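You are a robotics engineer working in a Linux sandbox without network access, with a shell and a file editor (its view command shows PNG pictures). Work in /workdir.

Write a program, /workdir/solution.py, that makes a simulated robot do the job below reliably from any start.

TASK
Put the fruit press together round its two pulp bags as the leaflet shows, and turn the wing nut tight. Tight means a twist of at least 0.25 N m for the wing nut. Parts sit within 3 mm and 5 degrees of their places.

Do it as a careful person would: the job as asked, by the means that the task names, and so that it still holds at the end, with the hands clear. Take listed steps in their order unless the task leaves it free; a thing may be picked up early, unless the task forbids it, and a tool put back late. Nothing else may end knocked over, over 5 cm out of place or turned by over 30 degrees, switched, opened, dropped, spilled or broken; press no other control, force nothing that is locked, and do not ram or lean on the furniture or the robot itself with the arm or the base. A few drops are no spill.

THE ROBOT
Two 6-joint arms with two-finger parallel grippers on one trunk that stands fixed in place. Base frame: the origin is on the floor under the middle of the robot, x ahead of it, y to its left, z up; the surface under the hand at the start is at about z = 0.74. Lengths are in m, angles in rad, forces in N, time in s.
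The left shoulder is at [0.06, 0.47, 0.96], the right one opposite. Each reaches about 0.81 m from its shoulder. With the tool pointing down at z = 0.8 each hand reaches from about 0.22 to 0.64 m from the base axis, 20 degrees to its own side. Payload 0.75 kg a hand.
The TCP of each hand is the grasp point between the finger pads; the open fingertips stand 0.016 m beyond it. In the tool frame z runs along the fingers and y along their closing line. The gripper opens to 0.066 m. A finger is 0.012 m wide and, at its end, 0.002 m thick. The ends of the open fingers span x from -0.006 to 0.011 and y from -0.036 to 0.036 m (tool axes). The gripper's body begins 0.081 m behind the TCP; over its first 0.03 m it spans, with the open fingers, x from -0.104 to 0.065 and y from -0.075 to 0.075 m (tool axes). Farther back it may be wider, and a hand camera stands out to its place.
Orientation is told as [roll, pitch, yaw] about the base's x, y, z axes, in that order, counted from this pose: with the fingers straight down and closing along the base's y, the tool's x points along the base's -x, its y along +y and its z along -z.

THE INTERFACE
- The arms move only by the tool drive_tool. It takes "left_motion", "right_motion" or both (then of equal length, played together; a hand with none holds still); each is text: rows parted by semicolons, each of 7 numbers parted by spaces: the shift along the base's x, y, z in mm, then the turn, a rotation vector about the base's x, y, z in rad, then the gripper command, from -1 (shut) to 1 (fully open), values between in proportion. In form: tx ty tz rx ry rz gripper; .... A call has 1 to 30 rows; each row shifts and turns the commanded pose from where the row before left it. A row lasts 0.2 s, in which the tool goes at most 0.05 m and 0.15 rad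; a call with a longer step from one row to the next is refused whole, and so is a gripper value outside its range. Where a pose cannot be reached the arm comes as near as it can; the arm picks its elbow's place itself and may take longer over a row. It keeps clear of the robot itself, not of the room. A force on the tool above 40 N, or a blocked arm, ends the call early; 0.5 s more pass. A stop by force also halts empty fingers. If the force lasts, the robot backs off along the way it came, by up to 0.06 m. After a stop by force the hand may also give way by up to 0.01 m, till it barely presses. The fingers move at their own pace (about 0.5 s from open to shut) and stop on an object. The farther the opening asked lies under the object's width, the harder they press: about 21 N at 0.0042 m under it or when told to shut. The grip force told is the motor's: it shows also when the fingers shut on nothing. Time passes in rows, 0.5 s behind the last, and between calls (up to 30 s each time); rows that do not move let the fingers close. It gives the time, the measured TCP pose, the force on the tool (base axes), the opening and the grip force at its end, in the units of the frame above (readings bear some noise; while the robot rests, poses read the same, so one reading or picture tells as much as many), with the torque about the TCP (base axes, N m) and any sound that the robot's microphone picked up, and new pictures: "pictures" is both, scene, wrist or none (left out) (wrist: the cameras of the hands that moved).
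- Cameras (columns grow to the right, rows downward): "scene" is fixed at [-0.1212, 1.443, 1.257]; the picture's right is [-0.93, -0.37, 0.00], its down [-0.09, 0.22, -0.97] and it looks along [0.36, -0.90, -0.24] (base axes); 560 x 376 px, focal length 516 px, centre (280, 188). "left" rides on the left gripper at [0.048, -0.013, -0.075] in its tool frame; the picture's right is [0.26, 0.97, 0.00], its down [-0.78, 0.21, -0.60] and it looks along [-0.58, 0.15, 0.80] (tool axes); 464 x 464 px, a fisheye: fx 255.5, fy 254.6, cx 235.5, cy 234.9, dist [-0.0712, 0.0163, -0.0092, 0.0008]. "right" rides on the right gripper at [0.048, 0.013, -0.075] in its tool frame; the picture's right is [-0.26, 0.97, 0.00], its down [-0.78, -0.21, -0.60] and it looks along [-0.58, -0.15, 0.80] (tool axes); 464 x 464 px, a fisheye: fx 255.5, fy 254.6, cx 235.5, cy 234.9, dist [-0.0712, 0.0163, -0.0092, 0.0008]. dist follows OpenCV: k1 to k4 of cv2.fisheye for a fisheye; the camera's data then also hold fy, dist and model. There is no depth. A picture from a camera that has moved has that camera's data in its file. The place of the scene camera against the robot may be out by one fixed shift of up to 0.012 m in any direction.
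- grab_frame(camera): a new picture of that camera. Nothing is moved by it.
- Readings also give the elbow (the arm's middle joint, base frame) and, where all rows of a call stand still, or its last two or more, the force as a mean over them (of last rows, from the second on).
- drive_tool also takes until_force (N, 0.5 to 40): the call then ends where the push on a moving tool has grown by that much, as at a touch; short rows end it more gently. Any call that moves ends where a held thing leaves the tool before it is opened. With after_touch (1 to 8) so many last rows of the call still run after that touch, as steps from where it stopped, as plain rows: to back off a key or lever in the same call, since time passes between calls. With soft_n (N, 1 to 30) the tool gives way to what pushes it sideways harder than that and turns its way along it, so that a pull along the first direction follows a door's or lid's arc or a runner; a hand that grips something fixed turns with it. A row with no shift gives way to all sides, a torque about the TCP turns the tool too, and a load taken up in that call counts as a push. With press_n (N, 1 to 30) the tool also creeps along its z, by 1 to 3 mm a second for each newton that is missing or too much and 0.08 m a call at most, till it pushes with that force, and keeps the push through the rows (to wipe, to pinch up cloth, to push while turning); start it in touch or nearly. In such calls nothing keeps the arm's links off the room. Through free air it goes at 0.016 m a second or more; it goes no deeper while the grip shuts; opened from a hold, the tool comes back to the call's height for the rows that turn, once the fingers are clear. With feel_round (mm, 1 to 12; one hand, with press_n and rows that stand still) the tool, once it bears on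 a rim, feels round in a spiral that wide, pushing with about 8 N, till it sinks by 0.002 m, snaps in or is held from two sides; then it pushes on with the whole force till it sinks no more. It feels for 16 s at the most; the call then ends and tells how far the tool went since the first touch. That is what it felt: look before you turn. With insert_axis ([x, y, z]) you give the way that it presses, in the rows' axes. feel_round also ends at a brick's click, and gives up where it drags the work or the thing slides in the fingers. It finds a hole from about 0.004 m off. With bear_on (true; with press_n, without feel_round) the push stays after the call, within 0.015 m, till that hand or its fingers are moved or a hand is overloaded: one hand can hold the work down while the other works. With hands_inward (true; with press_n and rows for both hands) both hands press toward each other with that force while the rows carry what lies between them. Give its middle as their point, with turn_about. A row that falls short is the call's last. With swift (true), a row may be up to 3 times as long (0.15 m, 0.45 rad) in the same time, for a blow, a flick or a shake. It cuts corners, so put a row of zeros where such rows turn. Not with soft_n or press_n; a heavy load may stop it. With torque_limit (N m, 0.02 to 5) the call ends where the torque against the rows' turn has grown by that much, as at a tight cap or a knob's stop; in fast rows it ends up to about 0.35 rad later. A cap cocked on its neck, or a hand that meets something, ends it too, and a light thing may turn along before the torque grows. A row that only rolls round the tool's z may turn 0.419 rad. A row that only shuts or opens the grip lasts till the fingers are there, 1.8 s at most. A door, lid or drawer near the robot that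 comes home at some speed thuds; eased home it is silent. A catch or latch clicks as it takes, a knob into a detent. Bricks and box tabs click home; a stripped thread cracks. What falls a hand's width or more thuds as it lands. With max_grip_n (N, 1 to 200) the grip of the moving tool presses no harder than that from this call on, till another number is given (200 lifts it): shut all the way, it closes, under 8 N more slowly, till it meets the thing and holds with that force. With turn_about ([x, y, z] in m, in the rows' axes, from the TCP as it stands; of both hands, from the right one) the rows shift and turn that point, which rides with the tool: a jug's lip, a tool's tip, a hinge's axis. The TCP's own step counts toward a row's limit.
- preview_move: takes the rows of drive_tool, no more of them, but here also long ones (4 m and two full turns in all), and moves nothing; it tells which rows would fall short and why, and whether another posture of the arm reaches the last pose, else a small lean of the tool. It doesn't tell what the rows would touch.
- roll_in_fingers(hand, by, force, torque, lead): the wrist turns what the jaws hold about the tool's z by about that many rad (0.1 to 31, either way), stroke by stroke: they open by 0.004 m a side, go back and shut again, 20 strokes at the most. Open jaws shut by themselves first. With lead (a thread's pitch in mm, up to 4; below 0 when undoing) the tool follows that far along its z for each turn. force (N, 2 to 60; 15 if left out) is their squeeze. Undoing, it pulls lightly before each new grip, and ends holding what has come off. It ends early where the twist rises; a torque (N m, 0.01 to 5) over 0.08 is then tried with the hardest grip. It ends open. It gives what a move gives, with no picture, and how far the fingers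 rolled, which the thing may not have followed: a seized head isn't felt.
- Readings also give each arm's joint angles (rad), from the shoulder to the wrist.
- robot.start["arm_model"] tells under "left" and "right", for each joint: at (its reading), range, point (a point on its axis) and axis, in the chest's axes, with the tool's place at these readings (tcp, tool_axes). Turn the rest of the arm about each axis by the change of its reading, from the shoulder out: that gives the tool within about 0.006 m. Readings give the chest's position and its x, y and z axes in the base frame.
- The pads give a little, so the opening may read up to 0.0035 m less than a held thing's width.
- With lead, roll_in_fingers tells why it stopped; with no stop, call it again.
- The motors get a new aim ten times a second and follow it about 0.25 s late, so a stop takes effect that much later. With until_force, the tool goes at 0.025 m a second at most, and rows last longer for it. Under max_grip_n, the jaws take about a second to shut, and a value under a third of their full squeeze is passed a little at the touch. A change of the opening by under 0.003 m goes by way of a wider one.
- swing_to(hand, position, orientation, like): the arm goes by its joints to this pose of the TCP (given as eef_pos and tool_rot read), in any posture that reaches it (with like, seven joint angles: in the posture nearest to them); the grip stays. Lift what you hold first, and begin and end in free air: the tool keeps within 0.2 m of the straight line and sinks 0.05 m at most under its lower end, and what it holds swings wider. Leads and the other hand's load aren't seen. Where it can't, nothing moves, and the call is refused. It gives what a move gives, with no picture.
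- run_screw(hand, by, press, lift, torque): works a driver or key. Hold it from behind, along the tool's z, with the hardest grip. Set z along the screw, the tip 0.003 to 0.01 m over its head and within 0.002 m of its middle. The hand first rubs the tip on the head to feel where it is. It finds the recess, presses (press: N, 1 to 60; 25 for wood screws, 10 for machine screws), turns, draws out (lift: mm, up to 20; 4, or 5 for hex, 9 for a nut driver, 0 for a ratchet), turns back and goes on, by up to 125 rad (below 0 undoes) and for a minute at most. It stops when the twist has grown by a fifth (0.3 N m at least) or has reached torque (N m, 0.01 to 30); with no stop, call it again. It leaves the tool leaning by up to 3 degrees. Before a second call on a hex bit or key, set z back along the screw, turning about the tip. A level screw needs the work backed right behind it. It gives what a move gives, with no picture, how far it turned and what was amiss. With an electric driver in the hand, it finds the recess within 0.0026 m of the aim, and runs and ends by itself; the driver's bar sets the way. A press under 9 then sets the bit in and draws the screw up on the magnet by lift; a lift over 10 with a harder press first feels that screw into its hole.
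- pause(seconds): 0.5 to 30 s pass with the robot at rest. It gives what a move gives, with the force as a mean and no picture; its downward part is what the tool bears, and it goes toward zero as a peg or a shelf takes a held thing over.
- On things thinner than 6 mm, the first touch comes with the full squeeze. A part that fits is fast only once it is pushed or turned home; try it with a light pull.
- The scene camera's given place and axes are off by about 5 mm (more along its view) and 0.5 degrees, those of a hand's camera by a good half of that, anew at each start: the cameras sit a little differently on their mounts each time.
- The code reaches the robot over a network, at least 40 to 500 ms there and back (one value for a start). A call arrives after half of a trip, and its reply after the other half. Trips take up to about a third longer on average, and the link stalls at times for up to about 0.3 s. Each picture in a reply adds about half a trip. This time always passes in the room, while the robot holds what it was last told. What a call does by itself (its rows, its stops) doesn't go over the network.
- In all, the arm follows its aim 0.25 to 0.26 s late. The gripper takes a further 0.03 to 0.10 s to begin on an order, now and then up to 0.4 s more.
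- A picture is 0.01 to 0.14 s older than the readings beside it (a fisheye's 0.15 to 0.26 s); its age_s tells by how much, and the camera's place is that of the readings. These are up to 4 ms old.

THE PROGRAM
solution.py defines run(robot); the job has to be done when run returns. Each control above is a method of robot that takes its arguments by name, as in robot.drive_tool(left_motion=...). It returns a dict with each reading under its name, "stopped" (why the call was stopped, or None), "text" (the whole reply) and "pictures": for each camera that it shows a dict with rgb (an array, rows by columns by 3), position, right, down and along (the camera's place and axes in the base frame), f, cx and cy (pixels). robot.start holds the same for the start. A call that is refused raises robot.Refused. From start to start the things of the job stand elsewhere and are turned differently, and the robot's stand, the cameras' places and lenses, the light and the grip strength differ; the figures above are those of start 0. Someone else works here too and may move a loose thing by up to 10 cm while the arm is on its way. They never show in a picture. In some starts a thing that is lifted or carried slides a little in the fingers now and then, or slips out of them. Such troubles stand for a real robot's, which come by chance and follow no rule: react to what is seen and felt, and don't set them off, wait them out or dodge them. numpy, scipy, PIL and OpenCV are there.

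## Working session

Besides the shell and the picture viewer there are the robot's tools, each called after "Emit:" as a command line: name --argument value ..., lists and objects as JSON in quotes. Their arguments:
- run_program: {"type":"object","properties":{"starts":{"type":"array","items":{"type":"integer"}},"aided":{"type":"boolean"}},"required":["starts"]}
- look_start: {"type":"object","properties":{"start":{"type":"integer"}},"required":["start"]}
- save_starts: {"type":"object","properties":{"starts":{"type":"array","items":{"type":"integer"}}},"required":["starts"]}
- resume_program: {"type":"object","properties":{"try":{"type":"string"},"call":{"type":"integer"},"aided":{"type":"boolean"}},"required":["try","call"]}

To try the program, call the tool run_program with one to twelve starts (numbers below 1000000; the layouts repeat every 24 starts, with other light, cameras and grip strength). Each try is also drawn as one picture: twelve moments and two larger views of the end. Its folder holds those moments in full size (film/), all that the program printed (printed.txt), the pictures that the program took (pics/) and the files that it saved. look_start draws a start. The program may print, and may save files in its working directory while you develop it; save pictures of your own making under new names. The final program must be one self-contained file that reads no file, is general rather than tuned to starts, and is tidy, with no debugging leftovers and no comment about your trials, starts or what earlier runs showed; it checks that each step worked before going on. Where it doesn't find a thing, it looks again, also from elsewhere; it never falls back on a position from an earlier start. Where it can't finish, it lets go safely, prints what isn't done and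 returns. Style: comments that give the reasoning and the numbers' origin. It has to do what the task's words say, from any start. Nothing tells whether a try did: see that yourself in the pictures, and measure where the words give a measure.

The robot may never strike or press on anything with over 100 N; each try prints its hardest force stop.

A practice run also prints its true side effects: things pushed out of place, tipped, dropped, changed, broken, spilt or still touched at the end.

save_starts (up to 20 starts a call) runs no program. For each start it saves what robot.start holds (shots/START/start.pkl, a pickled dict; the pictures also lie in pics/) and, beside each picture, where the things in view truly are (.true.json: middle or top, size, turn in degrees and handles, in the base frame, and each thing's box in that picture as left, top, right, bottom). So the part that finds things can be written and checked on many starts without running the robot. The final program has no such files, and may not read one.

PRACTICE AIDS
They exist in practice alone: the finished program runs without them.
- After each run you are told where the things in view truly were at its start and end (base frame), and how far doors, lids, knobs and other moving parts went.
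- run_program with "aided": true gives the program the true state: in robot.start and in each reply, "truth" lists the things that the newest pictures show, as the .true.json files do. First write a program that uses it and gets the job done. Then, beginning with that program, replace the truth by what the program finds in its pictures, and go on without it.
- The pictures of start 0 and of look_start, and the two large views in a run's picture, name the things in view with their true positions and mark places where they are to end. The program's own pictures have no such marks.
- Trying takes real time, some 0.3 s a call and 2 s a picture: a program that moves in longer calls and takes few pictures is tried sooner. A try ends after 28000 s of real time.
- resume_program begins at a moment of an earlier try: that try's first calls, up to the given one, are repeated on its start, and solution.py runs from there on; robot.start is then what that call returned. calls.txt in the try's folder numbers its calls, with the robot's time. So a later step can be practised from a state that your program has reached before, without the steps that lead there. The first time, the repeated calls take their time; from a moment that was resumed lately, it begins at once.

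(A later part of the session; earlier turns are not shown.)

Emit:
run_program --starts '[1014,1015,1016,1017,1018,1019,1020,1021,1022,1023]' --aided false

```text
start 1014: the program ran to its end; ended at 1901 s after 986 calls; force stops 0; side effects: none; picture: runs/030_start1014/film.png
truly, at the start (base frame, m): press pan middle [0.458, -0.133, 0.84], turned -93.0 degrees; drain screen middle [0.343, -0.338, 0.761], turned -104.0 degrees; pulp bag middle [0.682, 0.189, 0.78], turned -66.0 degrees; pulp bag middle [0.323, 0.17, 0.79], turned -124.0 degrees; stave middle [0.59, 0.268, 0.805], turned -90.0 degrees; stave middle [0.59, 0.196, 0.805], turned -90.0 degrees; stave middle [0.59, 0.124, 0.805], turned -90.0 degrees; stave middle [0.59, 0.052, 0.805], turned -90.0 degrees; stave middle [0.525, 0.268, 0.805], turned -90.0 degrees; stave middle [0.525, 0.196, 0.805], turned -90.0 degrees; stave middle [0.525, 0.124, 0.805], turned -90.0 degrees; stave middle [0.525, 0.052, 0.805], turned -90.0 degrees; basket hoop middle [0.53, -0.386, 0.77], turned -91.0 degrees; pressing plate middle [0.43, -0.562, 0.775], turned -131.0 degrees; thrust washer middle [0.417, 0.321, 0.749], turned -122.0 degrees; wing nut middle [0.33, 0.303, 0.768], turned 78.0 degrees
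truly, at the end (base frame, m): press pan middle [0.374, -0.123, 0.84], turned -99.0 degrees; pulp bag middle [0.416, -0.127, 0.828], turned -98.0 degrees; pulp bag middle [0.364, -0.119, 0.828], turned 83.0 degrees; stave middle [0.327, -0.116, 0.84], turned -99.0 degrees; stave middle [0.338, -0.162, 0.84], turned -54.0 degrees; stave middle [0.352, -0.075, 0.84], turned -144.0 degrees; stave middle [0.426, -0.175, 0.84], turned 36.0 degrees; stave middle [0.44, -0.088, 0.84], turned -54.0 degrees; stave middle [0.45, -0.135, 0.84], turned -99.0 degrees; stave middle [0.398, -0.063, 0.84], turned -9.0 degrees; stave middle [0.379, -0.187, 0.84], turned -9.0 degrees; basket hoop middle [0.39, -0.125, 0.897], turned -99.0 degrees; pressing plate middle [0.39, -0.125, 0.893], turned -67.0 degrees; thrust washer middle [0.39, -0.125, 0.921], turned -166.0 degrees; wing nut middle [0.389, -0.125, 0.942], turned 88.0 degrees; muslin middle [0.4, -0.833, 0.759], its own corners [[0.305, -0.873, 0.741], [0.348, -0.8, 0.741], [0.453, -0.809, 0.741], [0.394, -0.904, 0.742]], 23% lying open
Setback: no room to put the stave down.
Setback: no room to put the thrust washer down.
The press is together and its wing nut is tight.

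start 1015: the program ran to its end; ended at 1636 s after 991 calls; force stops 0; side effects: none; picture: runs/030_start1015/film.png
truly, at the start (base frame, m): press pan middle [0.475, -0.023, 0.84], turned -93.0 degrees; drain screen middle [0.335, -0.228, 0.761], turned -78.0 degrees; pulp bag middle [0.327, 0.38, 0.79], turned -157.0 degrees; pulp bag middle [0.668, 0.405, 0.78], turned 87.0 degrees; stave middle [0.59, 0.368, 0.805], turned -90.0 degrees; stave middle [0.59, 0.296, 0.805], turned -90.0 degrees; stave middle [0.59, 0.224, 0.805], turned -90.0 degrees; stave middle [0.59, 0.152, 0.805], turned -90.0 degrees; stave middle [0.525, 0.368, 0.805], turned -90.0 degrees; stave middle [0.525, 0.296, 0.805], turned -90.0 degrees; stave middle [0.525, 0.224, 0.805], turned -90.0 degrees; stave middle [0.525, 0.152, 0.805], turned -90.0 degrees; basket hoop middle [0.542, -0.265, 0.77], turned -178.0 degrees; pressing plate middle [0.452, -0.441, 0.775], turned 55.0 degrees; thrust washer middle [0.27, -0.105, 0.743], turned -97.0 degrees; wing nut middle [0.46, 0.445, 0.758], turned -162.0 degrees
truly, at the end (base frame, m): press pan middle [0.35, -0.064, 0.84], turned -101.0 degrees; pulp bag middle [0.338, -0.062, 0.828], turned 79.0 degrees; pulp bag middle [0.392, -0.073, 0.828], turned -102.0 degrees; stave middle [0.354, -0.128, 0.84], turned -11.0 degrees; stave middle [0.314, -0.102, 0.84], turned -56.0 degrees; stave middle [0.4, -0.118, 0.84], turned 34.0 degrees; stave middle [0.304, -0.055, 0.84], turned -101.0 degrees; stave middle [0.417, -0.032, 0.84], turned -56.0 degrees; stave middle [0.33, -0.015, 0.84], turned -146.0 degrees; stave middle [0.377, -0.006, 0.84], turned -11.0 degrees; basket hoop middle [0.364, -0.066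, 0.897], turned -101.0 degrees; pressing plate middle [0.365, -0.066, 0.893], turned 98.0 degrees; thrust washer middle [0.364, -0.066, 0.921], turned -104.0 degrees; wing nut middle [0.365, -0.067, 0.942], turned 64.0 degrees; muslin middle [0.4, -0.733, 0.759], its own corners [[0.305, -0.773, 0.741], [0.348, -0.7, 0.741], [0.453, -0.709, 0.741], [0.394, -0.804, 0.742]], 23% lying open
Setback: the thrust washer is not where it was.
Setback: the thrust washer was missed by the fingers.
Setback: the pressing plate slipped out of the fingers.
The press is together and its wing nut is tight.

start 1016: the program ran to its end; ended at 1365 s after 850 calls; force stops 0; side effects: none; picture: runs/030_start1016/film.png
truly, at the start (base frame, m): press pan middle [0.5, 0.02, 0.84], turned -90.0 degrees; drain screen middle [0.324, -0.199, 0.761], turned -126.0 degrees; pulp bag middle [0.284, 0.432, 0.787], turned 139.0 degrees; pulp bag middle [0.334, 0.102, 0.78], turned 95.0 degrees; stave middle [0.59, 0.418, 0.805], turned -90.0 degrees; stave middle [0.59, 0.346, 0.805], turned -90.0 degrees; stave middle [0.59, 0.274, 0.805], turned -90.0 degrees; stave middle [0.59, 0.202, 0.805], turned -90.0 degrees; stave middle [0.525, 0.418, 0.805], turned -90.0 degrees; stave middle [0.525, 0.346, 0.805], turned -90.0 degrees; stave middle [0.525, 0.274, 0.805], turned -90.0 degrees; stave middle [0.525, 0.202, 0.805], turned -90.0 degrees; basket hoop middle [0.528, -0.353, 0.77], turned 103.0 degrees; pressing plate middle [0.364, -0.404, 0.775], turned -83.0 degrees; thrust washer middle [0.438, 0.406, 0.753], turned -164.0 degrees; wing nut middle [0.597, 0.501, 0.758], turned -38.0 degrees
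truly, at the end (base frame, m): press pan middle [0.341, 0.066, 0.84], turned -84.0 degrees; pulp bag middle [0.382, 0.07, 0.828], turned -84.0 degrees; stave middle [0.308, 0.107, 0.84], turned -129.0 degrees; stave middle [0.405, 0.029, 0.84], turned -129.0 degrees; stave middle [0.396, 0.117, 0.84], turned -39.0 degrees; stave middle [0.35, 0.13, 0.84], turned -174.0 degrees; stave middle [0.418, 0.075, 0.84], turned -84.0 degrees; stave middle [0.295, 0.061, 0.84], turned -84.0 degrees; stave middle [0.317, 0.02, 0.84], turned -39.0 degrees; stave middle [0.363, 0.006, 0.84], turned 6.0 degrees; basket hoop middle [0.357, 0.069, 0.897], turned 96.0 degrees; pressing plate middle [0.357, 0.069, 0.893], turned 5.0 degrees; thrust washer middle [0.357, 0.069, 0.921], turned 155.0 degrees; wing nut middle [0.357, 0.068, 0.942], turned -124.0 degrees; muslin middle [0.4, -0.683, 0.759], its own corners [[0.305, -0.723, 0.741], [0.348, -0.65, 0.741], [0.453, -0.658, 0.741], [0.394, -0.754, 0.742]], 23% lying open
The press is together and its wing nut is tight.

start 1017: the program ran to its end; ended at 1420 s after 912 calls; force stops 0; side effects: none; picture: runs/030_start1017/film.png
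truly, at the start (base frame, m): press pan middle [0.538, 0.01, 0.84], turned -91.0 degrees; drain screen middle [0.42, -0.239, 0.761], turned 91.0 degrees; pulp bag middle [0.541, 0.497, 0.78], turned -162.0 degrees; pulp bag middle [0.482, 0.204, 0.79], turned 113.0 degrees; stave middle [0.64, 0.418, 0.805], turned -90.0 degrees; stave middle [0.64, 0.346, 0.805], turned -90.0 degrees; stave middle [0.64, 0.274, 0.805], turned -90.0 degrees; stave middle [0.64, 0.202, 0.805], turned -90.0 degrees; stave middle [0.575, 0.418, 0.805], turned -90.0 degrees; stave middle [0.575, 0.346, 0.805], turned -90.0 degrees; stave middle [0.575, 0.274, 0.805], turned -90.0 degrees; stave middle [0.575, 0.202, 0.805], turned -90.0 degrees; basket hoop middle [0.621, -0.337, 0.77], turned -86.0 degrees; pressing plate middle [0.393, -0.402, 0.775], turned 11.0 degrees; thrust washer middle [0.328, 0.141, 0.743], turned 174.0 degrees; wing nut middle [0.379, 0.391, 0.768], turned 34.0 degrees
truly, at the end (base frame, m): press pan middle [0.373, 0.073, 0.84], turned -84.0 degrees; pulp bag middle [0.363, 0.071, 0.828], turned 96.0 degrees; stave middle [0.381, 0.137, 0.84], turned -174.0 degrees; stave middle [0.34, 0.114, 0.84], turned -129.0 degrees; stave middle [0.437, 0.035, 0.84], turned -129.0 degrees; stave middle [0.395, 0.013, 0.84], turned 6.0 degrees; stave middle [0.45, 0.081, 0.84], turned -84.0 degrees; stave middle [0.326, 0.068, 0.84], turned -84.0 degrees; stave middle [0.427, 0.123, 0.84], turned -39.0 degrees; stave middle [0.349, 0.027, 0.84], turned -39.0 degrees; basket hoop middle [0.389, 0.075, 0.897], turned -84.0 degrees; pressing plate middle [0.389, 0.074, 0.893], turned 20.0 degrees; thrust washer middle [0.389, 0.074, 0.921], turned 124.0 degrees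; wing nut middle [0.388, 0.075, 0.942], turned -31.0 degrees; muslin middle [0.45, -0.683, 0.759], its own corners [[0.355, -0.723, 0.741], [0.398, -0.65, 0.741], [0.503, -0.659, 0.741], [0.444, -0.754, 0.742]], 23% lying open
Setback: the basket hoop was missed by the fingers.
The press is together and its wing nut is tight.

start 1018: the program ran to its end; ended at 1624 s after 973 calls; force stops 0; side effects: none; picture: runs/030_start1018/film.png
truly, at the start (base frame, m): press pan middle [0.436, -0.092, 0.84], turned -87.0 degrees; drain screen middle [0.279, -0.293, 0.761], turned 12.0 degrees; pulp bag middle [0.374, 0.295, 0.79], turned -95.0 degrees; pulp bag middle [0.481, 0.397, 0.78], turned 4.0 degrees; stave middle [0.54, 0.318, 0.805], turned -90.0 degrees; stave middle [0.54, 0.246, 0.805], turned -90.0 degrees; stave middle [0.54, 0.174, 0.805], turned -90.0 degrees; stave middle [0.54, 0.102, 0.805], turned -90.0 degrees; stave middle [0.475, 0.318, 0.805], turned -90.0 degrees; stave middle [0.475, 0.246, 0.805], turned -90.0 degrees; stave middle [0.475, 0.174, 0.805], turned -90.0 degrees; stave middle [0.475, 0.102, 0.805], turned -90.0 degrees; basket hoop middle [0.48, -0.325, 0.77], turned -90.0 degrees; pressing plate middle [0.328, -0.513, 0.774], turned -76.0 degrees; thrust washer middle [0.287, 0.063, 0.752], turned -94.0 degrees; wing nut middle [0.398, 0.128, 0.768], turned 124.0 degrees
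truly, at the end (base frame, m): press pan middle [0.402, -0.087, 0.84], turned -82.0 degrees; pulp bag middle [0.39, -0.089, 0.828], turned 97.0 degrees; stave middle [0.479, -0.077, 0.84], turned -82.0 degrees; stave middle [0.38, -0.135, 0.84], turned -37.0 degrees; stave middle [0.368, -0.047, 0.84], turned -127.0 degrees; stave middle [0.355, -0.093, 0.84], turned -82.0 degrees; stave middle [0.455, -0.035, 0.84], turned -37.0 degrees; stave middle [0.409, -0.023, 0.84], turned 8.0 degrees; stave middle [0.467, -0.123, 0.84], turned -127.0 degrees; stave middle [0.426, -0.147, 0.84], turned -172.0 degrees; basket hoop middle [0.417, -0.085, 0.897], turned -82.0 degrees; pressing plate middle [0.416, -0.086, 0.893], turned 8.0 degrees; thrust washer middle [0.416, -0.085, 0.921], turned -85.0 degrees; wing nut middle [0.417, -0.085, 0.942], turned 120.0 degrees; muslin middle [0.35, -0.783, 0.759], its own corners [[0.255, -0.823, 0.741], [0.298, -0.75, 0.741], [0.403, -0.759, 0.741], [0.344, -0.854, 0.742]], 23% lying open
Setback: the pulp bag slipped out of the fingers.
The press is together and its wing nut is tight.

start 1019: the program ran to its end; ended at 1728 s after 933 calls; force stops 0; side effects: none; picture: runs/030_start1019/film.png
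truly, at the start (base frame, m): press pan middle [0.476, -0.036, 0.84], turned -82.0 degrees; drain screen middle [0.373, -0.283, 0.761], turned -164.0 degrees; pulp bag middle [0.427, 0.228, 0.79], turned -56.0 degrees; pulp bag middle [0.69, 0.342, 0.78], turned -51.0 degrees; stave middle [0.59, 0.368, 0.805], turned -90.0 degrees; stave middle [0.59, 0.296, 0.805], turned -90.0 degrees; stave middle [0.59, 0.224, 0.805], turned -90.0 degrees; stave middle [0.59, 0.152, 0.805], turned -90.0 degrees; stave middle [0.525, 0.368, 0.805], turned -90.0 degrees; stave middle [0.525, 0.296, 0.805], turned -90.0 degrees; stave middle [0.525, 0.224, 0.805], turned -90.0 degrees; stave middle [0.525, 0.152, 0.805], turned -90.0 degrees; basket hoop middle [0.525, -0.298, 0.77], turned -88.0 degrees; pressing plate middle [0.381, -0.512, 0.772], turned 3.0 degrees; thrust washer middle [0.292, 0.133, 0.75], turned -121.0 degrees; wing nut middle [0.377, 0.426, 0.758], turned -173.0 degrees
truly, at the end (base frame, m): press pan middle [0.364, -0.063, 0.84], turned -83.0 degrees; pulp bag middle [0.351, -0.066, 0.828], turned 97.0 degrees; pulp bag middle [0.403, -0.058, 0.828], turned -87.0 degrees; stave middle [0.387, -0.123, 0.84], turned -173.0 degrees; stave middle [0.417, -0.012, 0.84], turned -38.0 degrees; stave middle [0.441, -0.053, 0.84], turned -83.0 degrees; stave middle [0.341, -0.111, 0.84], turned -38.0 degrees; stave middle [0.371, 0.0, 0.84], turned 7.0 degrees; stave middle [0.33, -0.023, 0.84], turned -128.0 degrees; stave middle [0.429, -0.1, 0.84], turned 52.0 degrees; stave middle [0.318, -0.069, 0.84], turned -83.0 degrees; basket hoop middle [0.38, -0.062, 0.897], turned -83.0 degrees; pressing plate middle [0.378, -0.061, 0.893], turned 82.0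 degrees; thrust washer middle [0.378, -0.061, 0.921], turned -34.0 degrees; wing nut middle [0.379, -0.061, 0.942], turned 58.0 degrees; muslin middle [0.4, -0.733, 0.759], its own corners [[0.305, -0.773, 0.741], [0.348, -0.7, 0.741], [0.453, -0.709, 0.741], [0.394, -0.804, 0.742]], 23% lying open
The press is together and its wing nut is tight.

start 1020: the program ran to its end; ended at 494 s after 205 calls; force stops 0; side effects: none; picture: runs/030_start1020/film.png
truly, at the start (base frame, m): press pan middle [0.55, 0.02, 0.84], turned -90.0 degrees; drain screen middle [0.361, -0.139, 0.761], turned 4.0 degrees; pulp bag middle [0.497, 0.443, 0.79], turned -139.0 degrees; pulp bag middle [0.727, 0.339, 0.78], turned -127.0 degrees; stave middle [0.639, 0.417, 0.805], turned -90.0 degrees; stave middle [0.639, 0.345, 0.805], turned -90.0 degrees; stave middle [0.639, 0.273, 0.805], turned -90.0 degrees; stave middle [0.639, 0.201, 0.805], turned -90.0 degrees; stave middle [0.574, 0.417, 0.805], turned -90.0 degrees; stave middle [0.574, 0.345, 0.805], turned -90.0 degrees; stave middle [0.574, 0.273, 0.805], turned -90.0 degrees; stave middle [0.574, 0.201, 0.805], turned -90.0 degrees; basket hoop middle [0.589, -0.278, 0.77], turned -14.0 degrees; pressing plate middle [0.358, -0.389, 0.775], turned -57.0 degrees; thrust washer middle [0.349, -0.027, 0.743], turned 138.0 degrees; wing nut middle [0.42, 0.264, 0.768], turned -155.0 degrees
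truly, at the end (base frame, m): press pan middle [0.363, 0.081, 0.84], turned -81.0 degrees; drain screen middle [0.379, 0.083, 0.796], turned 70.0 degrees; pulp bag middle [0.497, 0.443, 0.79], turned -139.0 degrees; pulp bag middle [0.428, -0.053, 0.765], turned -175.0 degrees; stave middle [0.639, 0.417, 0.805], turned -90.0 degrees; stave middle [0.639, 0.345, 0.805], turned -90.0 degrees; stave middle [0.639, 0.273, 0.805], turned -90.0 degrees; stave middle [0.639, 0.201, 0.805], turned -90.0 degrees; stave middle [0.574, 0.417, 0.805], turned -90.0 degrees; stave middle [0.574, 0.345, 0.805], turned -90.0 degrees; stave middle [0.574, 0.273, 0.805], turned -90.0 degrees; stave middle [0.574, 0.201, 0.805], turned -90.0 degrees; basket hoop middle [0.589, -0.278, 0.77], turned -14.0 degrees; pressing plate middle [0.358, -0.389, 0.775], turned -57.0 degrees; thrust washer middle [0.386, 0.536, 0.743], turned -75.0 degrees; wing nut middle [0.42, 0.264, 0.768], turned -155.0 degrees
Setback: the drain screen is not where it was.
Setback: the pulp bag is not where it was.
Setback: no hand can take the pulp bag to its place.
Setback: no hand can take the pulp bag to its place.
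Setback: no hand can take the pulp bag to its place.
Setback: no hand can take the pulp bag to its place.
Setback: no hand can take the pulp bag to its place.
Not done: not in place: pulp bag (2), stave (8), basket hoop (1), pressing plate (1), thrust washer (1), wing nut (1); the wing nut is not tight.

start 1021: the program ran to its end; ended at 299 s after 152 calls; force stops 0; side effects: none; picture: runs/030_start1021/film.png
truly, at the start (base frame, m): press pan middle [0.434, -0.131, 0.84], turned 84.0 degrees; drain screen middle [0.342, -0.412, 0.761], turned -102.0 degrees; pulp bag middle [0.42, 0.334, 0.78], turned 4.0 degrees; pulp bag middle [0.366, 0.125, 0.79], turned 91.0 degrees; stave middle [0.57, 0.27, 0.805], turned -90.0 degrees; stave middle [0.57, 0.198, 0.805], turned -90.0 degrees; stave middle [0.571, 0.126, 0.805], turned -90.0 degrees; stave middle [0.571, 0.054, 0.805], turned -90.0 degrees; stave middle [0.505, 0.27, 0.805], turned -90.0 degrees; stave middle [0.505, 0.198, 0.805], turned -90.0 degrees; stave middle [0.506, 0.126, 0.805], turned -90.0 degrees; stave middle [0.506, 0.054, 0.805], turned -90.0 degrees; basket hoop middle [0.514, -0.391, 0.77], turned -93.0 degrees; pressing plate middle [0.324, -0.593, 0.771], turned -91.0 degrees; thrust washer middle [0.302, 0.229, 0.753], turned 107.0 degrees; wing nut middle [0.672, 0.255, 0.758], turned -142.0 degrees
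truly, at the end (base frame, m): press pan middle [0.431, -0.129, 0.84], turned 81.0 degrees; drain screen middle [0.415, -0.126, 0.796], turned -89.0 degrees; pulp bag middle [0.418, 0.404, 0.78], turned -97.0 degrees; pulp bag middle [0.366, 0.125, 0.79], turned 91.0 degrees; stave middle [0.57, 0.27, 0.805], turned -90.0 degrees; stave middle [0.57, 0.198, 0.805], turned -90.0 degrees; stave middle [0.571, 0.126, 0.805], turned -90.0 degrees; stave middle [0.571, 0.054, 0.805], turned -90.0 degrees; stave middle [0.505, 0.27, 0.805], turned -90.0 degrees; stave middle [0.505, 0.198, 0.805], turned -90.0 degrees; stave middle [0.506, 0.126, 0.805], turned -90.0 degrees; stave middle [0.506, 0.054, 0.805], turned -90.0 degrees; basket hoop middle [0.514, -0.391, 0.77], turned -93.0 degrees; pressing plate middle [0.324, -0.593, 0.771], turned -91.0 degrees; thrust washer middle [0.302, 0.229, 0.753], turned 107.0 degrees; wing nut middle [0.672, 0.255, 0.758], turned -142.0 degrees
Setback: no hand can take the pulp bag to its place.
Setback: no hand can take the pulp bag to its place.
Setback: no hand can take the pulp bag to its place.
Setback: no hand can take the pulp bag to its place.
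Setback: no hand can take the pulp bag to its place.
Not done: not in place: pulp bag (2), stave (8), basket hoop (1), pressing plate (1), thrust washer (1), wing nut (1); the wing nut is not tight.

start 1022: the program ran to its end; ended at 1346 s after 881 calls; force stops 0; side effects: none; picture: runs/030_start1022/film.png
truly, at the start (base frame, m): press pan middle [0.543, 0.03, 0.84], turned -90.0 degrees; drain screen middle [0.407, -0.236, 0.761], turned 86.0 degrees; pulp bag middle [0.497, 0.481, 0.786], turned -76.0 degrees; pulp bag middle [0.471, 0.24, 0.79], turned 150.0 degrees; stave middle [0.632, 0.423, 0.805], turned -87.0 degrees; stave middle [0.635, 0.351, 0.805], turned -87.0 degrees; stave middle [0.638, 0.279, 0.805], turned -87.0 degrees; stave middle [0.642, 0.207, 0.805], turned -87.0 degrees; stave middle [0.567, 0.42, 0.805], turned -87.0 degrees; stave middle [0.57, 0.348, 0.805], turned -87.0 degrees; stave middle [0.574, 0.276, 0.805], turned -87.0 degrees; stave middle [0.577, 0.204, 0.805], turned -87.0 degrees; basket hoop middle [0.6, -0.307, 0.77], turned 59.0 degrees; pressing plate middle [0.371, -0.414, 0.774], turned 40.0 degrees; thrust washer middle [0.337, 0.101, 0.743], turned -52.0 degrees; wing nut middle [0.328, 0.348, 0.762], turned 78.0 degrees
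truly, at the end (base frame, m): press pan middle [0.356, 0.077, 0.84], turned -78.0 degrees; pulp bag middle [0.399, 0.084, 0.828], turned -78.0 degrees; pulp bag middle [0.345, 0.074, 0.828], turned 101.0 degrees; stave middle [0.319, 0.114, 0.84], turned -123.0 degrees; stave middle [0.359, 0.141, 0.84], turned -168.0 degrees; stave middle [0.383, 0.019, 0.84], turned 12.0 degrees; stave middle [0.405, 0.132, 0.84], turned 147.0 degrees; stave middle [0.432, 0.092, 0.84], turned -78.0 degrees; stave middle [0.31, 0.067, 0.84], turned -78.0 degrees; stave middle [0.337, 0.028, 0.84], turned -33.0 degrees; stave middle [0.423, 0.045, 0.84], turned -123.0 degrees; basket hoop middle [0.372, 0.081, 0.897], turned 103.0 degrees; pressing plate middle [0.372, 0.079, 0.893], turned 149.0 degrees; thrust washer middle [0.372, 0.079, 0.921], turned -46.0 degrees; wing nut middle [0.371, 0.08, 0.942], turned 66.0 degrees; muslin middle [0.45, -0.683, 0.759], its own corners [[0.355, -0.723, 0.741], [0.398, -0.65, 0.741], [0.503, -0.659, 0.741], [0.444, -0.754, 0.742]], 23% lying open
Setback: the basket hoop was missed by the fingers.
Setback: the basket hoop was missed by the fingers.
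Setback: the basket hoop was missed by the fingers.
The press is together and its wing nut is tight.

start 1023: the program ran to its end; ended at 1551 s after 959 calls; force stops 1, the hardest at 45 N; side effects: none; picture: runs/030_start1023/film.png
truly, at the start (base frame, m): press pan middle [0.525, 0.017, 0.84], turned 83.0 degrees; drain screen middle [0.411, -0.225, 0.761], turned 83.0 degrees; pulp bag middle [0.479, 0.528, 0.765], turned 165.0 degrees; pulp bag middle [0.526, 0.237, 0.79], turned -91.0 degrees; stave middle [0.64, 0.418, 0.805], turned -90.0 degrees; stave middle [0.64, 0.346, 0.805], turned -90.0 degrees; stave middle [0.64, 0.274, 0.805], turned -90.0 degrees; stave middle [0.64, 0.202, 0.805], turned -90.0 degrees; stave middle [0.575, 0.418, 0.805], turned -90.0 degrees; stave middle [0.575, 0.346, 0.805], turned -90.0 degrees; stave middle [0.575, 0.274, 0.805], turned -90.0 degrees; stave middle [0.575, 0.202, 0.805], turned -90.0 degrees; basket hoop middle [0.574, -0.277, 0.77], turned -97.0 degrees; pressing plate middle [0.372, -0.363, 0.775], turned 52.0 degrees; thrust washer middle [0.325, 0.419, 0.743], turned 16.0 degrees; wing nut middle [0.394, 0.315, 0.768], turned 29.0 degrees
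truly, at the end (base frame, m): press pan middle [0.431, 0.063, 0.84], turned 81.0 degrees; pulp bag middle [0.389, 0.069, 0.828], turned 81.0 degrees; stave middle [0.406, 0.003, 0.84], turned -9.0 degrees; stave middle [0.477, 0.055, 0.84], turned -99.0 degrees; stave middle [0.452, 0.015, 0.84], turned -144.0 degrees; stave middle [0.365, 0.028, 0.84], turned -54.0 degrees; stave middle [0.425, 0.127, 0.84], turned 171.0 degrees; stave middle [0.466, 0.101, 0.84], turned -54.0 degrees; stave middle [0.354, 0.074, 0.84], turned -99.0 degrees; stave middle [0.379, 0.115, 0.84], turned -144.0 degrees; basket hoop middle [0.416, 0.066, 0.897], turned -99.0 degrees; pressing plate middle [0.416, 0.066, 0.893], turned 19.0 degrees; thrust washer middle [0.415, 0.066, 0.921], turned -23.0 degrees; wing nut middle [0.416, 0.065, 0.942], turned 97.0 degrees; muslin middle [0.45, -0.683, 0.759], its own corners [[0.355, -0.723, 0.741], [0.398, -0.65, 0.741], [0.503, -0.658, 0.741], [0.444, -0.754, 0.742]], 23% lying open
Setback: no room to put the pulp bag down.
Setback: the pulp bag is not where it was.
Setback: the fingers have missed the wing nut's hub.
Setback: the left arm stopped (stopped in row 5 (left hand): the force on the tool passed its limit at 45 N (the readings are from after the stop); the commanded pose is now the measured one).
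Setback: the fingers do not go over the wing nut.
Setback: the fingers do not go over the wing nut.
Setback: the fingers do not go over the wing nut.
Not done: the wing nut is not tight.
```

```bash
cd /workdir; cp -r src src_030; cat dev/n.sh; echo; grep -v " miss \| down \| push " runs/030_start1020/notes.txt | cut -c1-200 | sed -n 12,200p
```

```text
#!/bin/bash
# n.sh run from to [pattern of lines to leave out]
awk -v a=${2:-0} -v b=${3:-99999} '$1+0>=a && $1+0<=b && $2!="miss" && $2!="pan"' runs/$1/notes.txt | grep -v '^ ' | grep -Ev "${4:-zzz}" | cut -c1-150

66 pan 0.782 790 [-0.3 0.3 -0.5 2.3 1.1 -1.6]
68 pan 0.77 801 [0.6 -0.4 0.1 0.7 -1.1 1.3]
68 stock ((p bag 0.36) (g nut 0.591)) ()
70 stock ((g nut 0.586)) ()
70 checkpoint drain screen t 164.7 cpu 23.8 MB 271
70 target [-0.195 0.045 0.000] 0.386 0.51 0.622 0.03
73 pick thrust washer left 3 0.627 0.941 70 [-0.4 2.1 -0.4 -2.5 -1.2 0.4]
78 shut 0.04 0.042 [-1.7 -2.1 -1.2 -6.2 3.7 -4.9]
80 held  0.868 0.931 58 3.0 [0.2 0.2 -1.5 5.7 -0.6 -0.7]
80 put thrust washer left False 0.12 0.004
83 held  0.932 0.95 58 0.6 [0.3 -0.2 -0.6 -7.5 6.5 1.0]
89 checkpoint drain screen t 210.0 cpu 27.1 MB 271
89 target [-0.195 0.045 0.000] 0.326 0.51 0.622 0.03
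89 drag left 0.18
92 pan 0.838 579 [-1.3 1.9 1.7 0.1 -5.2 0.0]
96 rim 0.003 [-0.2 -1.8 0.5 3.5 4.1 -12.1]
96 pull 0.003 [-195.2 43.2 0.5 3.5 4.1 -12.1] (-5.4 6.5 1.5)
97 pull 0.003 [-32.9 -10.5 -0.9 12.1 24.7 -56.7] (20.3 -6.9 -7.6)
98 pull 0.0044 [-5.2 -3.3 -1.1 3.3 24.9 -75.7] (20.4 -5.2 -6.1)
98 pulled 0.0044 [-5.2 -3.3 -1.1 3.3 24.9 -75.7] (20.4 -5.2 -6.1)
101 checkpoint drain screen t 239.2 cpu 27.6 MB 271
106 pan 0.829 795 [-0.5 -4.0 -0.2 -3.7 2.3 162.5]
106 pan 0.805 787 [0.5 -0.3 -1.0 -4.3 -5.1 -4.0]
106 checkpoint drain screen t 252.2 cpu 28.2 MB 271
106 target [0.000 0.000 0.000] -0.0857 0.499 0.641 0.0283
106 checkpoint drain screen t 252.2 cpu 28.4 MB 271
106 next drain screen [0.730] [0.730] 0
111 pick drain screen right 9 0 0.167 115 [-0.6 1.9 -0.1 -1.5 -13.7 1.2]
111 TROUBLE the drain screen is not where it was
114 checkpoint drain screen t 276.6 cpu 29.7 MB 271
120 refound drain screen 0.648 [0.069 -0.068 0.011] 0.0032
120 checkpoint drain screen t 288.3 cpu 30.4 MB 271
120 next drain screen [0.823] [0.823] 0
123 pick drain screen right 6 0.57 0.828 114 [-1.1 -0.2 0.8 1.4 -3.1 -1.1]
129 shut 0.0222 0.022 [-0.6 -0.6 -0.8 -2.1 -1.3 5.2]
131 held  0.853 0.857 83 0.6 [-0.3 0.0 -0.5 1.7 -4.9 -0.6]
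131 put drain screen right True 0.6 0.02
134 pan 0.837 318 [0.5 -1.4 -0.1 1.0 1.7 3.8]
134 held  0.801 0.802 82 1.3 [0.3 -0.0 -0.3 1.2 4.8 -0.5]
149 pan 0.834 560 [-0.3 0.2 -0.5 4.2 0.3 -0.1]
153 pan 0.874 785 [0.1 0.2 0.7 -2.0 -1.6 -3.3]
153 sits drain screen 0.947 162 [-0.6 -0.5 -1.2 3.0 -14.1 1.9]
153 check 2
153 checkpoint pulp bag t 349.4 cpu 32.7 MB 271
153 next pulp bag [0.1 7.5] [0.8 inf] 1
153 relay pulp bag inf 5.0
157 pick pulp bag left 63 0.579 0.793 108 [-3.2 1.6 -0.1 1.4 -2.2 -14.1]
164 shut 0.0374 0.041 [0.5 -0.5 1.4 1.6 -8.5 0.8]
166 held  0.767 0.757 73 -0.3 [-0.4 0.2 0.2 6.1 -10.6 -3.6]
166 put pulp bag left False 0.668 0
169 held  0.559 0.571 83 0.9 [-0.000 0.000 0.000 0.000 -0.000 -0.000]
174 caught -0.002 [-2.4 4.3 -9.3 19.6 14.5 2.4] (-2.3 2.0 15.0)
181 pick pulp bag right 12 0 0.193 94 [3.8 0.1 0.2 10.9 1.1 -38.8]
181 TROUBLE the pulp bag is not where it was
184 checkpoint pulp bag t 422.6 cpu 36.0 MB 271
200 refound pulp bag 0.531 [0.004 0.053 0.014] 1.5
200 checkpoint pulp bag t 466.3 cpu 38.3 MB 271
200 next pulp bag [0.1 10.0] [0.8 inf] 1
200 relay pulp bag inf inf
200 TROUBLE no hand can take the pulp bag to its place
203 checkpoint pulp bag t 475.0 cpu 40.9 MB 271
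203 next pulp bag [0.1 10.0] [0.8 inf] 1
203 relay pulp bag inf inf
203 TROUBLE no hand can take the pulp bag to its place
203 checkpoint pulp bag t 475.0 cpu 43.5 MB 271
203 next pulp bag [0.1 10.0] [0.8 inf] 1
203 relay pulp bag inf inf
203 TROUBLE no hand can take the pulp bag to its place
203 checkpoint pulp bag t 475.0 cpu 46.1 MB 271
203 next pulp bag [0.1 10.0] [0.8 inf] 1
203 relay pulp bag inf inf
203 TROUBLE no hand can take the pulp bag to its place
203 checkpoint pulp bag t 475.0 cpu 48.7 MB 271
203 next pulp bag [0.1 10.0] [0.8 inf] 1
203 relay pulp bag inf inf
203 TROUBLE no hand can take the pulp bag to its place
203 checkpoint end t 475.0 cpu 51.3 MB 271
```

```bash
cd /workdir; grep -v " miss \| down \| push " runs/030_start1021/notes.txt | cut -c1-200 | sed -n 12,200p; echo; grep -v " miss " runs/030_start1023/notes.txt | cut -c1-200 | tail -90
```

```text
67 pan 0.666 808 [-0.4 -1.0 -0.2 4.5 -8.0 3.8]
69 pan 0.716 828 [-1.1 0.2 0.1 -3.3 1.4 -0.1]
69 stock ((stave 0.548) (stave 0.535) (stave 0.496) (stave 0.49)) ()
69 checkpoint drain screen t 139.9 cpu 14.6 MB 271
69 target [-0.055 0.045 0.000] 0.297 0.638 0.494 0.035
69 drag right 0
74 pan 0.785 505 [1.3 -1.2 1.4 0.3 -0.6 -2.2]
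78 rim 0.0043 [-1.1 0.3 -1.7 0.5 1.4 4.3]
78 pull 0.0043 [-56.1 45.3 -1.7 0.5 1.4 4.3] (1.5 0.4 5.0)
79 pull 0.0043 [-55.8 37.9 -1.3 34.3 27.7 82.1] (7.7 -24.3 6.5)
79 pulled 0.0043 [-55.8 37.9 -1.3 34.3 27.7 82.1] (7.7 -24.3 6.5)
82 checkpoint drain screen t 179.0 cpu 15.2 MB 271
88 pan 0.739 802 [-2.6 2.3 0.6 3.1 0.8 -55.9]
88 pan 0.771 796 [0.2 -0.7 0.1 -1.1 0.7 1.9]
88 checkpoint drain screen t 188.3 cpu 15.9 MB 271
88 target [0.000 0.000 0.000] -0.00118 0.699 0.498 0.08
88 checkpoint drain screen t 188.3 cpu 16.2 MB 271
88 next drain screen [0.730] [0.730] 0
91 pick drain screen right 9 0.581 0.821 114 [0.0 0.3 -0.3 -2.2 2.1 -0.4]
97 shut 0.0222 0.022 [-1.5 -0.2 -0.5 -4.1 -2.2 0.7]
99 held  0.849 0.844 83 -0.6 [-0.1 0.0 -0.3 1.5 5.6 -0.7]
99 put drain screen right True 0.36 0.012
102 pan 0.896 296 [1.0 -0.1 -1.1 1.7 -2.3 -1.2]
102 held  0.838 0.857 81 1.0 [0.1 0.0 -0.1 -1.0 6.5 0.5]
115 pan 0.861 490 [0.6 0.2 -1.0 0.6 -2.0 -1.2]
119 pan 0.75 723 [-0.3 -0.3 -0.1 -0.9 -1.4 2.4]
119 sits drain screen 0.955 168 [0.7 0.1 -0.8 -2.8 -6.4 -0.6]
119 check 2
119 checkpoint pulp bag t 240.9 cpu 18.6 MB 271
119 next pulp bag [5.0 0.5] [inf 1.2] 0
119 relay pulp bag inf inf
123 pick pulp bag left 45 0.513 0.717 91 [1.7 -0.4 -0.1 -12.3 -24.3 -0.7]
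128 shut 0.0464 0.047 [0.1 0.3 0.1 1.7 -3.0 1.6]
130 held  0.661 0.678 85 2.0 [1.5 3.5 -0.1 -30.3 10.2 10.2]
130 put pulp bag left False 0 0
132 held  0.705 0.685 85 0.6 [1.2 -0.8 -0.7 12.7 15.7 6.3]
138 caught -0.002 [-3.2 0.2 -1.2 5.3 8.6 0.7] (-2.7 1.7 14.4)
141 checkpoint pulp bag t 278.4 cpu 20.1 MB 271
141 next pulp bag [5.0 0.5] [inf 1.2] 0
141 relay pulp bag inf inf
141 TROUBLE no hand can take the pulp bag to its place
144 checkpoint pulp bag t 282.9 cpu 20.7 MB 271
144 next pulp bag [5.0 0.5] [inf 1.2] 0
144 relay pulp bag inf inf
144 TROUBLE no hand can take the pulp bag to its place
147 checkpoint pulp bag t 287.1 cpu 21.4 MB 271
147 next pulp bag [5.0 0.5] [inf 1.2] 0
147 relay pulp bag inf inf
147 TROUBLE no hand can take the pulp bag to its place
150 checkpoint pulp bag t 291.4 cpu 22.0 MB 271
150 next pulp bag [5.0 0.5] [inf 1.2] 0
150 relay pulp bag inf inf
150 TROUBLE no hand can take the pulp bag to its place
150 checkpoint pulp bag t 291.4 cpu 22.6 MB 271
150 next pulp bag [5.0 0.5] [inf 1.2] 0
150 relay pulp bag inf inf
150 TROUBLE no hand can take the pulp bag to its place
150 checkpoint end t 291.4 cpu 23.2 MB 271

616 checkpoint wing nut t 989.7 cpu 59.6 MB 269
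616 next wing nut [0.148] [0.148] 0
619 pick wing nut left 0 0.656 0.879 120 [-1.0 -1.0 -0.1 -2.6 0.8 11.0]
623 down [0.8 -1.0 0.5 -8.5 -15.5 -0.2]
624 down [0.4 -0.7 -0.8 -6.7 -14.6 -0.3]
625 shut 0.0315 0.032 [0.4 -0.7 -0.4 -6.7 -14.6 -0.3]
627 held  0.799 0.808 106 0.5 [0.3 0.0 -0.3 -3.2 1.9 3.0]
627 put wing nut left True 0.00787 0
631 pan 0.74 147 [-0.4 0.1 -0.1 -4.2 7.4 2.1]
631 held  0.809 0.817 105 1.8 [-0.4 -0.1 0.1 4.7 -0.0 -1.0]
634 down -0.002 [0.9 1.1 -1.1 8.3 4.5 -1.8] (5.0 -6.2 4.0)
638 pan 0.706 182 [-0.1 0.1 -0.1 -1.8 6.0 7.5]
641 pan 0.736 277 [0.3 -0.6 0.6 -4.6 -1.8 11.7]
641 sits wing nut 0.759 243 [1.0 0.7 -0.5 -11.6 -5.0 3.5]
641 check 2
641 checkpoint stroke t 1031.7 cpu 62.0 MB 269
643 pan 0.759 201 [-0.6 -0.2 0.5 -2.2 0.9 -4.2]
643 nut 0.551 0.84 122 [-0.2 -0.6 192.6] 0.0139
657 stroke 0.12 0.0315 [-0.030 -0.000 0.019 0.029 -0.001 -0.060 0.030 0.019]
660 checkpoint stroke t 1058.3 cpu 62.2 MB 269
662 pan 0.753 195 [-0.5 -0.1 0.2 -2.3 1.7 -1.7]
662 nut 0.55 0.841 121 [-0.5 -0.8 192.8] 0.00136
676 stroke 0.13 0.0315 [0.020 0.020 0.040 0.010 0.020 -0.000 -0.001 0.029 0.039]
679 checkpoint stroke t 1089.3 cpu 62.5 MB 269
681 pan 0.738 202 [-0.0 -0.4 0.4 -1.4 0.8 -0.7]
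681 nut 0.543 0.871 121 [-0.3 -0.5 191.8] 2.37e-06
698 stroke 0.13 0.0315 [0.030 0.030 -0.030 0.059 0.040 0.020 0.040 -0.010 0.010]
701 checkpoint stroke t 1122.9 cpu 62.7 MB 269
703 pan 0.752 200 [-0.4 -0.0 0.6 -2.8 2.3 -0.6]
703 nut 0.544 0.852 121 [-0.8 -0.9 191.2] -0.00118
718 stroke 0.13 0.0315 [0.040 0.030 0.010 -0.020 0.040 -0.010 0.020 0.009 -0.010]
721 checkpoint stroke t 1154.5 cpu 63.0 MB 269
723 pan 0.744 211 [-0.6 -0.2 0.6 -3.1 2.9 -3.6]
723 nut 0.565 0.861 122 [-0.4 -0.9 189.1] -0.000554
739 stroke 0.13 0.0315 [0.070 0.030 -0.020 0.020 0.020 0.000 0.009 0.050 0.010]
742 checkpoint stroke t 1187.9 cpu 63.2 MB 269
744 pan 0.751 212 [-0.1 0.0 0.5 -3.4 2.1 -4.2]
744 nut 0.561 0.856 122 [-0.5 -1.0 188.7] 0.00102
760 stroke 0.12 0.0315 [0.040 0.039 0.059 0.010 0.030 -0.000 0.040 0.030 0.040]
763 checkpoint stroke t 1220.8 cpu 63.5 MB 269
765 pan 0.771 194 [-0.2 0.1 0.5 -2.4 1.7 -2.9]
765 nut 0.562 0.88 121 [-0.3 -1.0 187.7] 0.00058
782 stroke 0.0801 0.0315 [0.090 0.111 0.031 0.023 0.061 0.062 0.089 0.061 0.019 0.070]
785 checkpoint stroke t 1254.8 cpu 63.7 MB 269
787 pan 0.732 198 [-0.2 0.1 0.5 -3.2 1.7 -8.5]
787 nut 0.538 0.885 121 [-0.1 -1.1 186.6] 0.00305
804 stroke 0.0601 0.0315 [0.079 0.089 0.109 0.109 0.090 0.099 0.070 0.078 0.121 0.080]
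807 checkpoint stroke t 1289.4 cpu 64.0 MB 269
809 pan 0.731 198 [-0.2 -0.2 0.4 -3.6 1.1 -7.2]
809 nut 0.522 0.837 121 [0.2 -0.8 185.6] -0.00193
823 stroke 0.0903 0.0315 [0.041 0.070 0.120 0.031 0.060 0.070 0.069 0.040 0.090]
826 checkpoint stroke t 1320.0 cpu 64.2 MB 269
828 pan 0.694 195 [-0.1 -0.1 0.5 -1.9 0.0 -2.6]
828 nut 0.562 0.879 121 [-0.2 -0.9 185.2] -0.00235
843 stroke 0.12 0.0315 [0.020 0.020 0.000 0.050 0.000 0.050 0.030 0.030 -0.000]
846 checkpoint stroke t 1351.9 cpu 64.5 MB 269
848 pan 0.715 206 [0.1 0.1 0.4 -3.7 -1.1 -4.0]
848 nut 0.556 0.89 122 [0.1 -1.0 184.2] -0.00235
863 stroke 0.11 0.0315 [0.001 0.011 0.040 0.020 0.041 -0.001 0.041 0.001 0.019]
866 checkpoint stroke t 1384.0 cpu 64.8 MB 269
868 pan 0.729 205 [-0.1 0.1 0.3 -2.9 -3.7 -2.5]
868 nut 0.556 0.863 112 [0.4 -1.0 183.5] 0.0013
882 stroke 0.12 0.0315 [0.010 0.020 0.031 0.021 0.040 0.041 -0.000 0.040 0.030]
885 checkpoint stroke t 1415.1 cpu 65.0 MB 269
887 pan 0.724 203 [-0.1 -0.0 0.3 -3.8 -3.4 -0.0]
887 nut 0.556 0.862 112 [0.7 -0.8 181.9] 0.0185
893 TROUBLE the fingers have missed the wing nut's hub
896 checkpoint stroke t 1433.0 cpu 65.2 MB 269
898 pan 0.788 191 [-0.1 0.0 0.1 -3.1 -2.7 -42.7]
898 nut 0.488 0.837 112 [0.7 -0.9 182.0] 0.0427
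908 stopped stopped in row 5 (left hand): the force on the tool passed its limit at 45 N (the readings are from after the stop); the commanded pose is now the measured one 0.0502
908 TROUBLE the left arm stopped (stopped in row 5 (left hand): the force on the tool passed its limit at 45 N (the readings are from after the stop); the commanded pose is now the measured one)
911 checkpoint stroke t 1460.9 cpu 65.6 MB 269
914 pan 0.754 189 [-0.2 0.1 0.2 -2.3 -0.5 -13.9]
914 nut 0.274 0.542 111 [0.5 -1.3 182.6] 0.0937
925 push 23.5 23.4 (-3.7 -0.5 19.3)
925 TROUBLE the fingers do not go over the wing nut
928 checkpoint stroke t 1494.8 cpu 66.0 MB 269
930 pan 0.763 198 [-0.1 -0.3 0.7 -3.7 -1.0 -3.6]
930 nut 0.269 0.558 111 [0.4 -1.3 182.7] 0.041
938 push 18.4 15.9 (1.0 -1.8 15.6)
939 push 15.9 15.4 (1.3 0.3 17.3)
939 TROUBLE the fingers do not go over the wing nut
942 checkpoint stroke t 1515.4 cpu 66.3 MB 269
944 pan 0.796 187 [0.4 -0.3 0.2 -2.6 -3.0 18.4]
944 nut 0.267 0.571 111 [0.8 -0.7 181.6] 0.0296
953 push 21.3 13.6 (1.7 -2.5 14.5)
954 push 13.6 13.2 (1.8 -2.8 16.7)
954 TROUBLE the fingers do not go over the wing nut
957 checkpoint end t 1542.7 cpu 66.6 MB 269
```

```bash
cd /workdir; cat dev/sv.py; awk '$1+0>=866 && $1+0<=914' runs/030_start1023/notes.txt | cut -c1-150; python dev/sv.py 0.9 030_start1023:849 :868 :887 :898 :914 :930
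```

```text
"""sv.py scale run:call ...: noted fits of several runs, uncropped"""
exec(open('/workdir/dev/lib.py').read())
S=float(sys.argv[1]); ims=[]; want={}
for a in sys.argv[2:]:
    d,n=a.split(':'); d=d or last; last=d; want.setdefault(d,[]).append(int(n))
for d,ns in want.items():
    for n,tag,v,cam,items in shots(d,lambda n,tag,name:n in ns):
        im=overlay(v,items,S,cam=cam,crop=S>1.3); cv2.putText(im,'%s %d %s'%(d[-3:],n,tag),(2,12),0,.45,(255,255,0)); ims.append(im)
sheet(ims)
866 checkpoint stroke t 1384.0 cpu 64.8 MB 269
868 pan 0.729 205 [-0.1 0.1 0.3 -2.9 -3.7 -2.5]
868 nut 0.556 0.863 112 [0.4 -1.0 183.5] 0.0013
870 miss [-0.3 0.2 1.8 -4.0 -1.5 1.2]
882 stroke 0.12 0.0315 [0.010 0.020 0.031 0.021 0.040 0.041 -0.000 0.040 0.030]
885 checkpoint stroke t 1415.1 cpu 65.0 MB 269
887 pan 0.724 203 [-0.1 -0.0 0.3 -3.8 -3.4 -0.0]
887 nut 0.556 0.862 112 [0.7 -0.8 181.9] 0.0185
889 miss [-0.0 -0.1 5.0 -5.4 -3.8 0.8]
890 miss [0.1 -0.1 -0.8 -1.5 -0.6 -4.2]
893 TROUBLE the fingers have missed the wing nut's hub
896 checkpoint stroke t 1433.0 cpu 65.2 MB 269
898 pan 0.788 191 [-0.1 0.0 0.1 -3.1 -2.7 -42.7]
898 nut 0.488 0.837 112 [0.7 -0.9 182.0] 0.0427
902 miss [-0.7 0.1 -7.1 4.2 12.4 -2.5]
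903 miss [-1.2 0.5 -6.8 6.8 13.8 -2.4]
904 miss [-1.1 0.4 -6.6 8.6 16.9 -0.4]
905 miss [-1.0 0.1 -6.6 8.6 14.7 -2.4]
908 stopped stopped in row 5 (left hand): the force on the tool passed its limit at 45 N (the readings are from after the stop); the commanded pose is
908 TROUBLE the left arm stopped (stopped in row 5 (left hand): the force on the tool passed its limit at 45 N (the readings are from after the stop);
911 checkpoint stroke t 1460.9 cpu 65.6 MB 269
914 pan 0.754 189 [-0.2 0.1 0.2 -2.3 -0.5 -13.9]
914 nut 0.274 0.542 111 [0.5 -1.3 182.6] 0.0937
```

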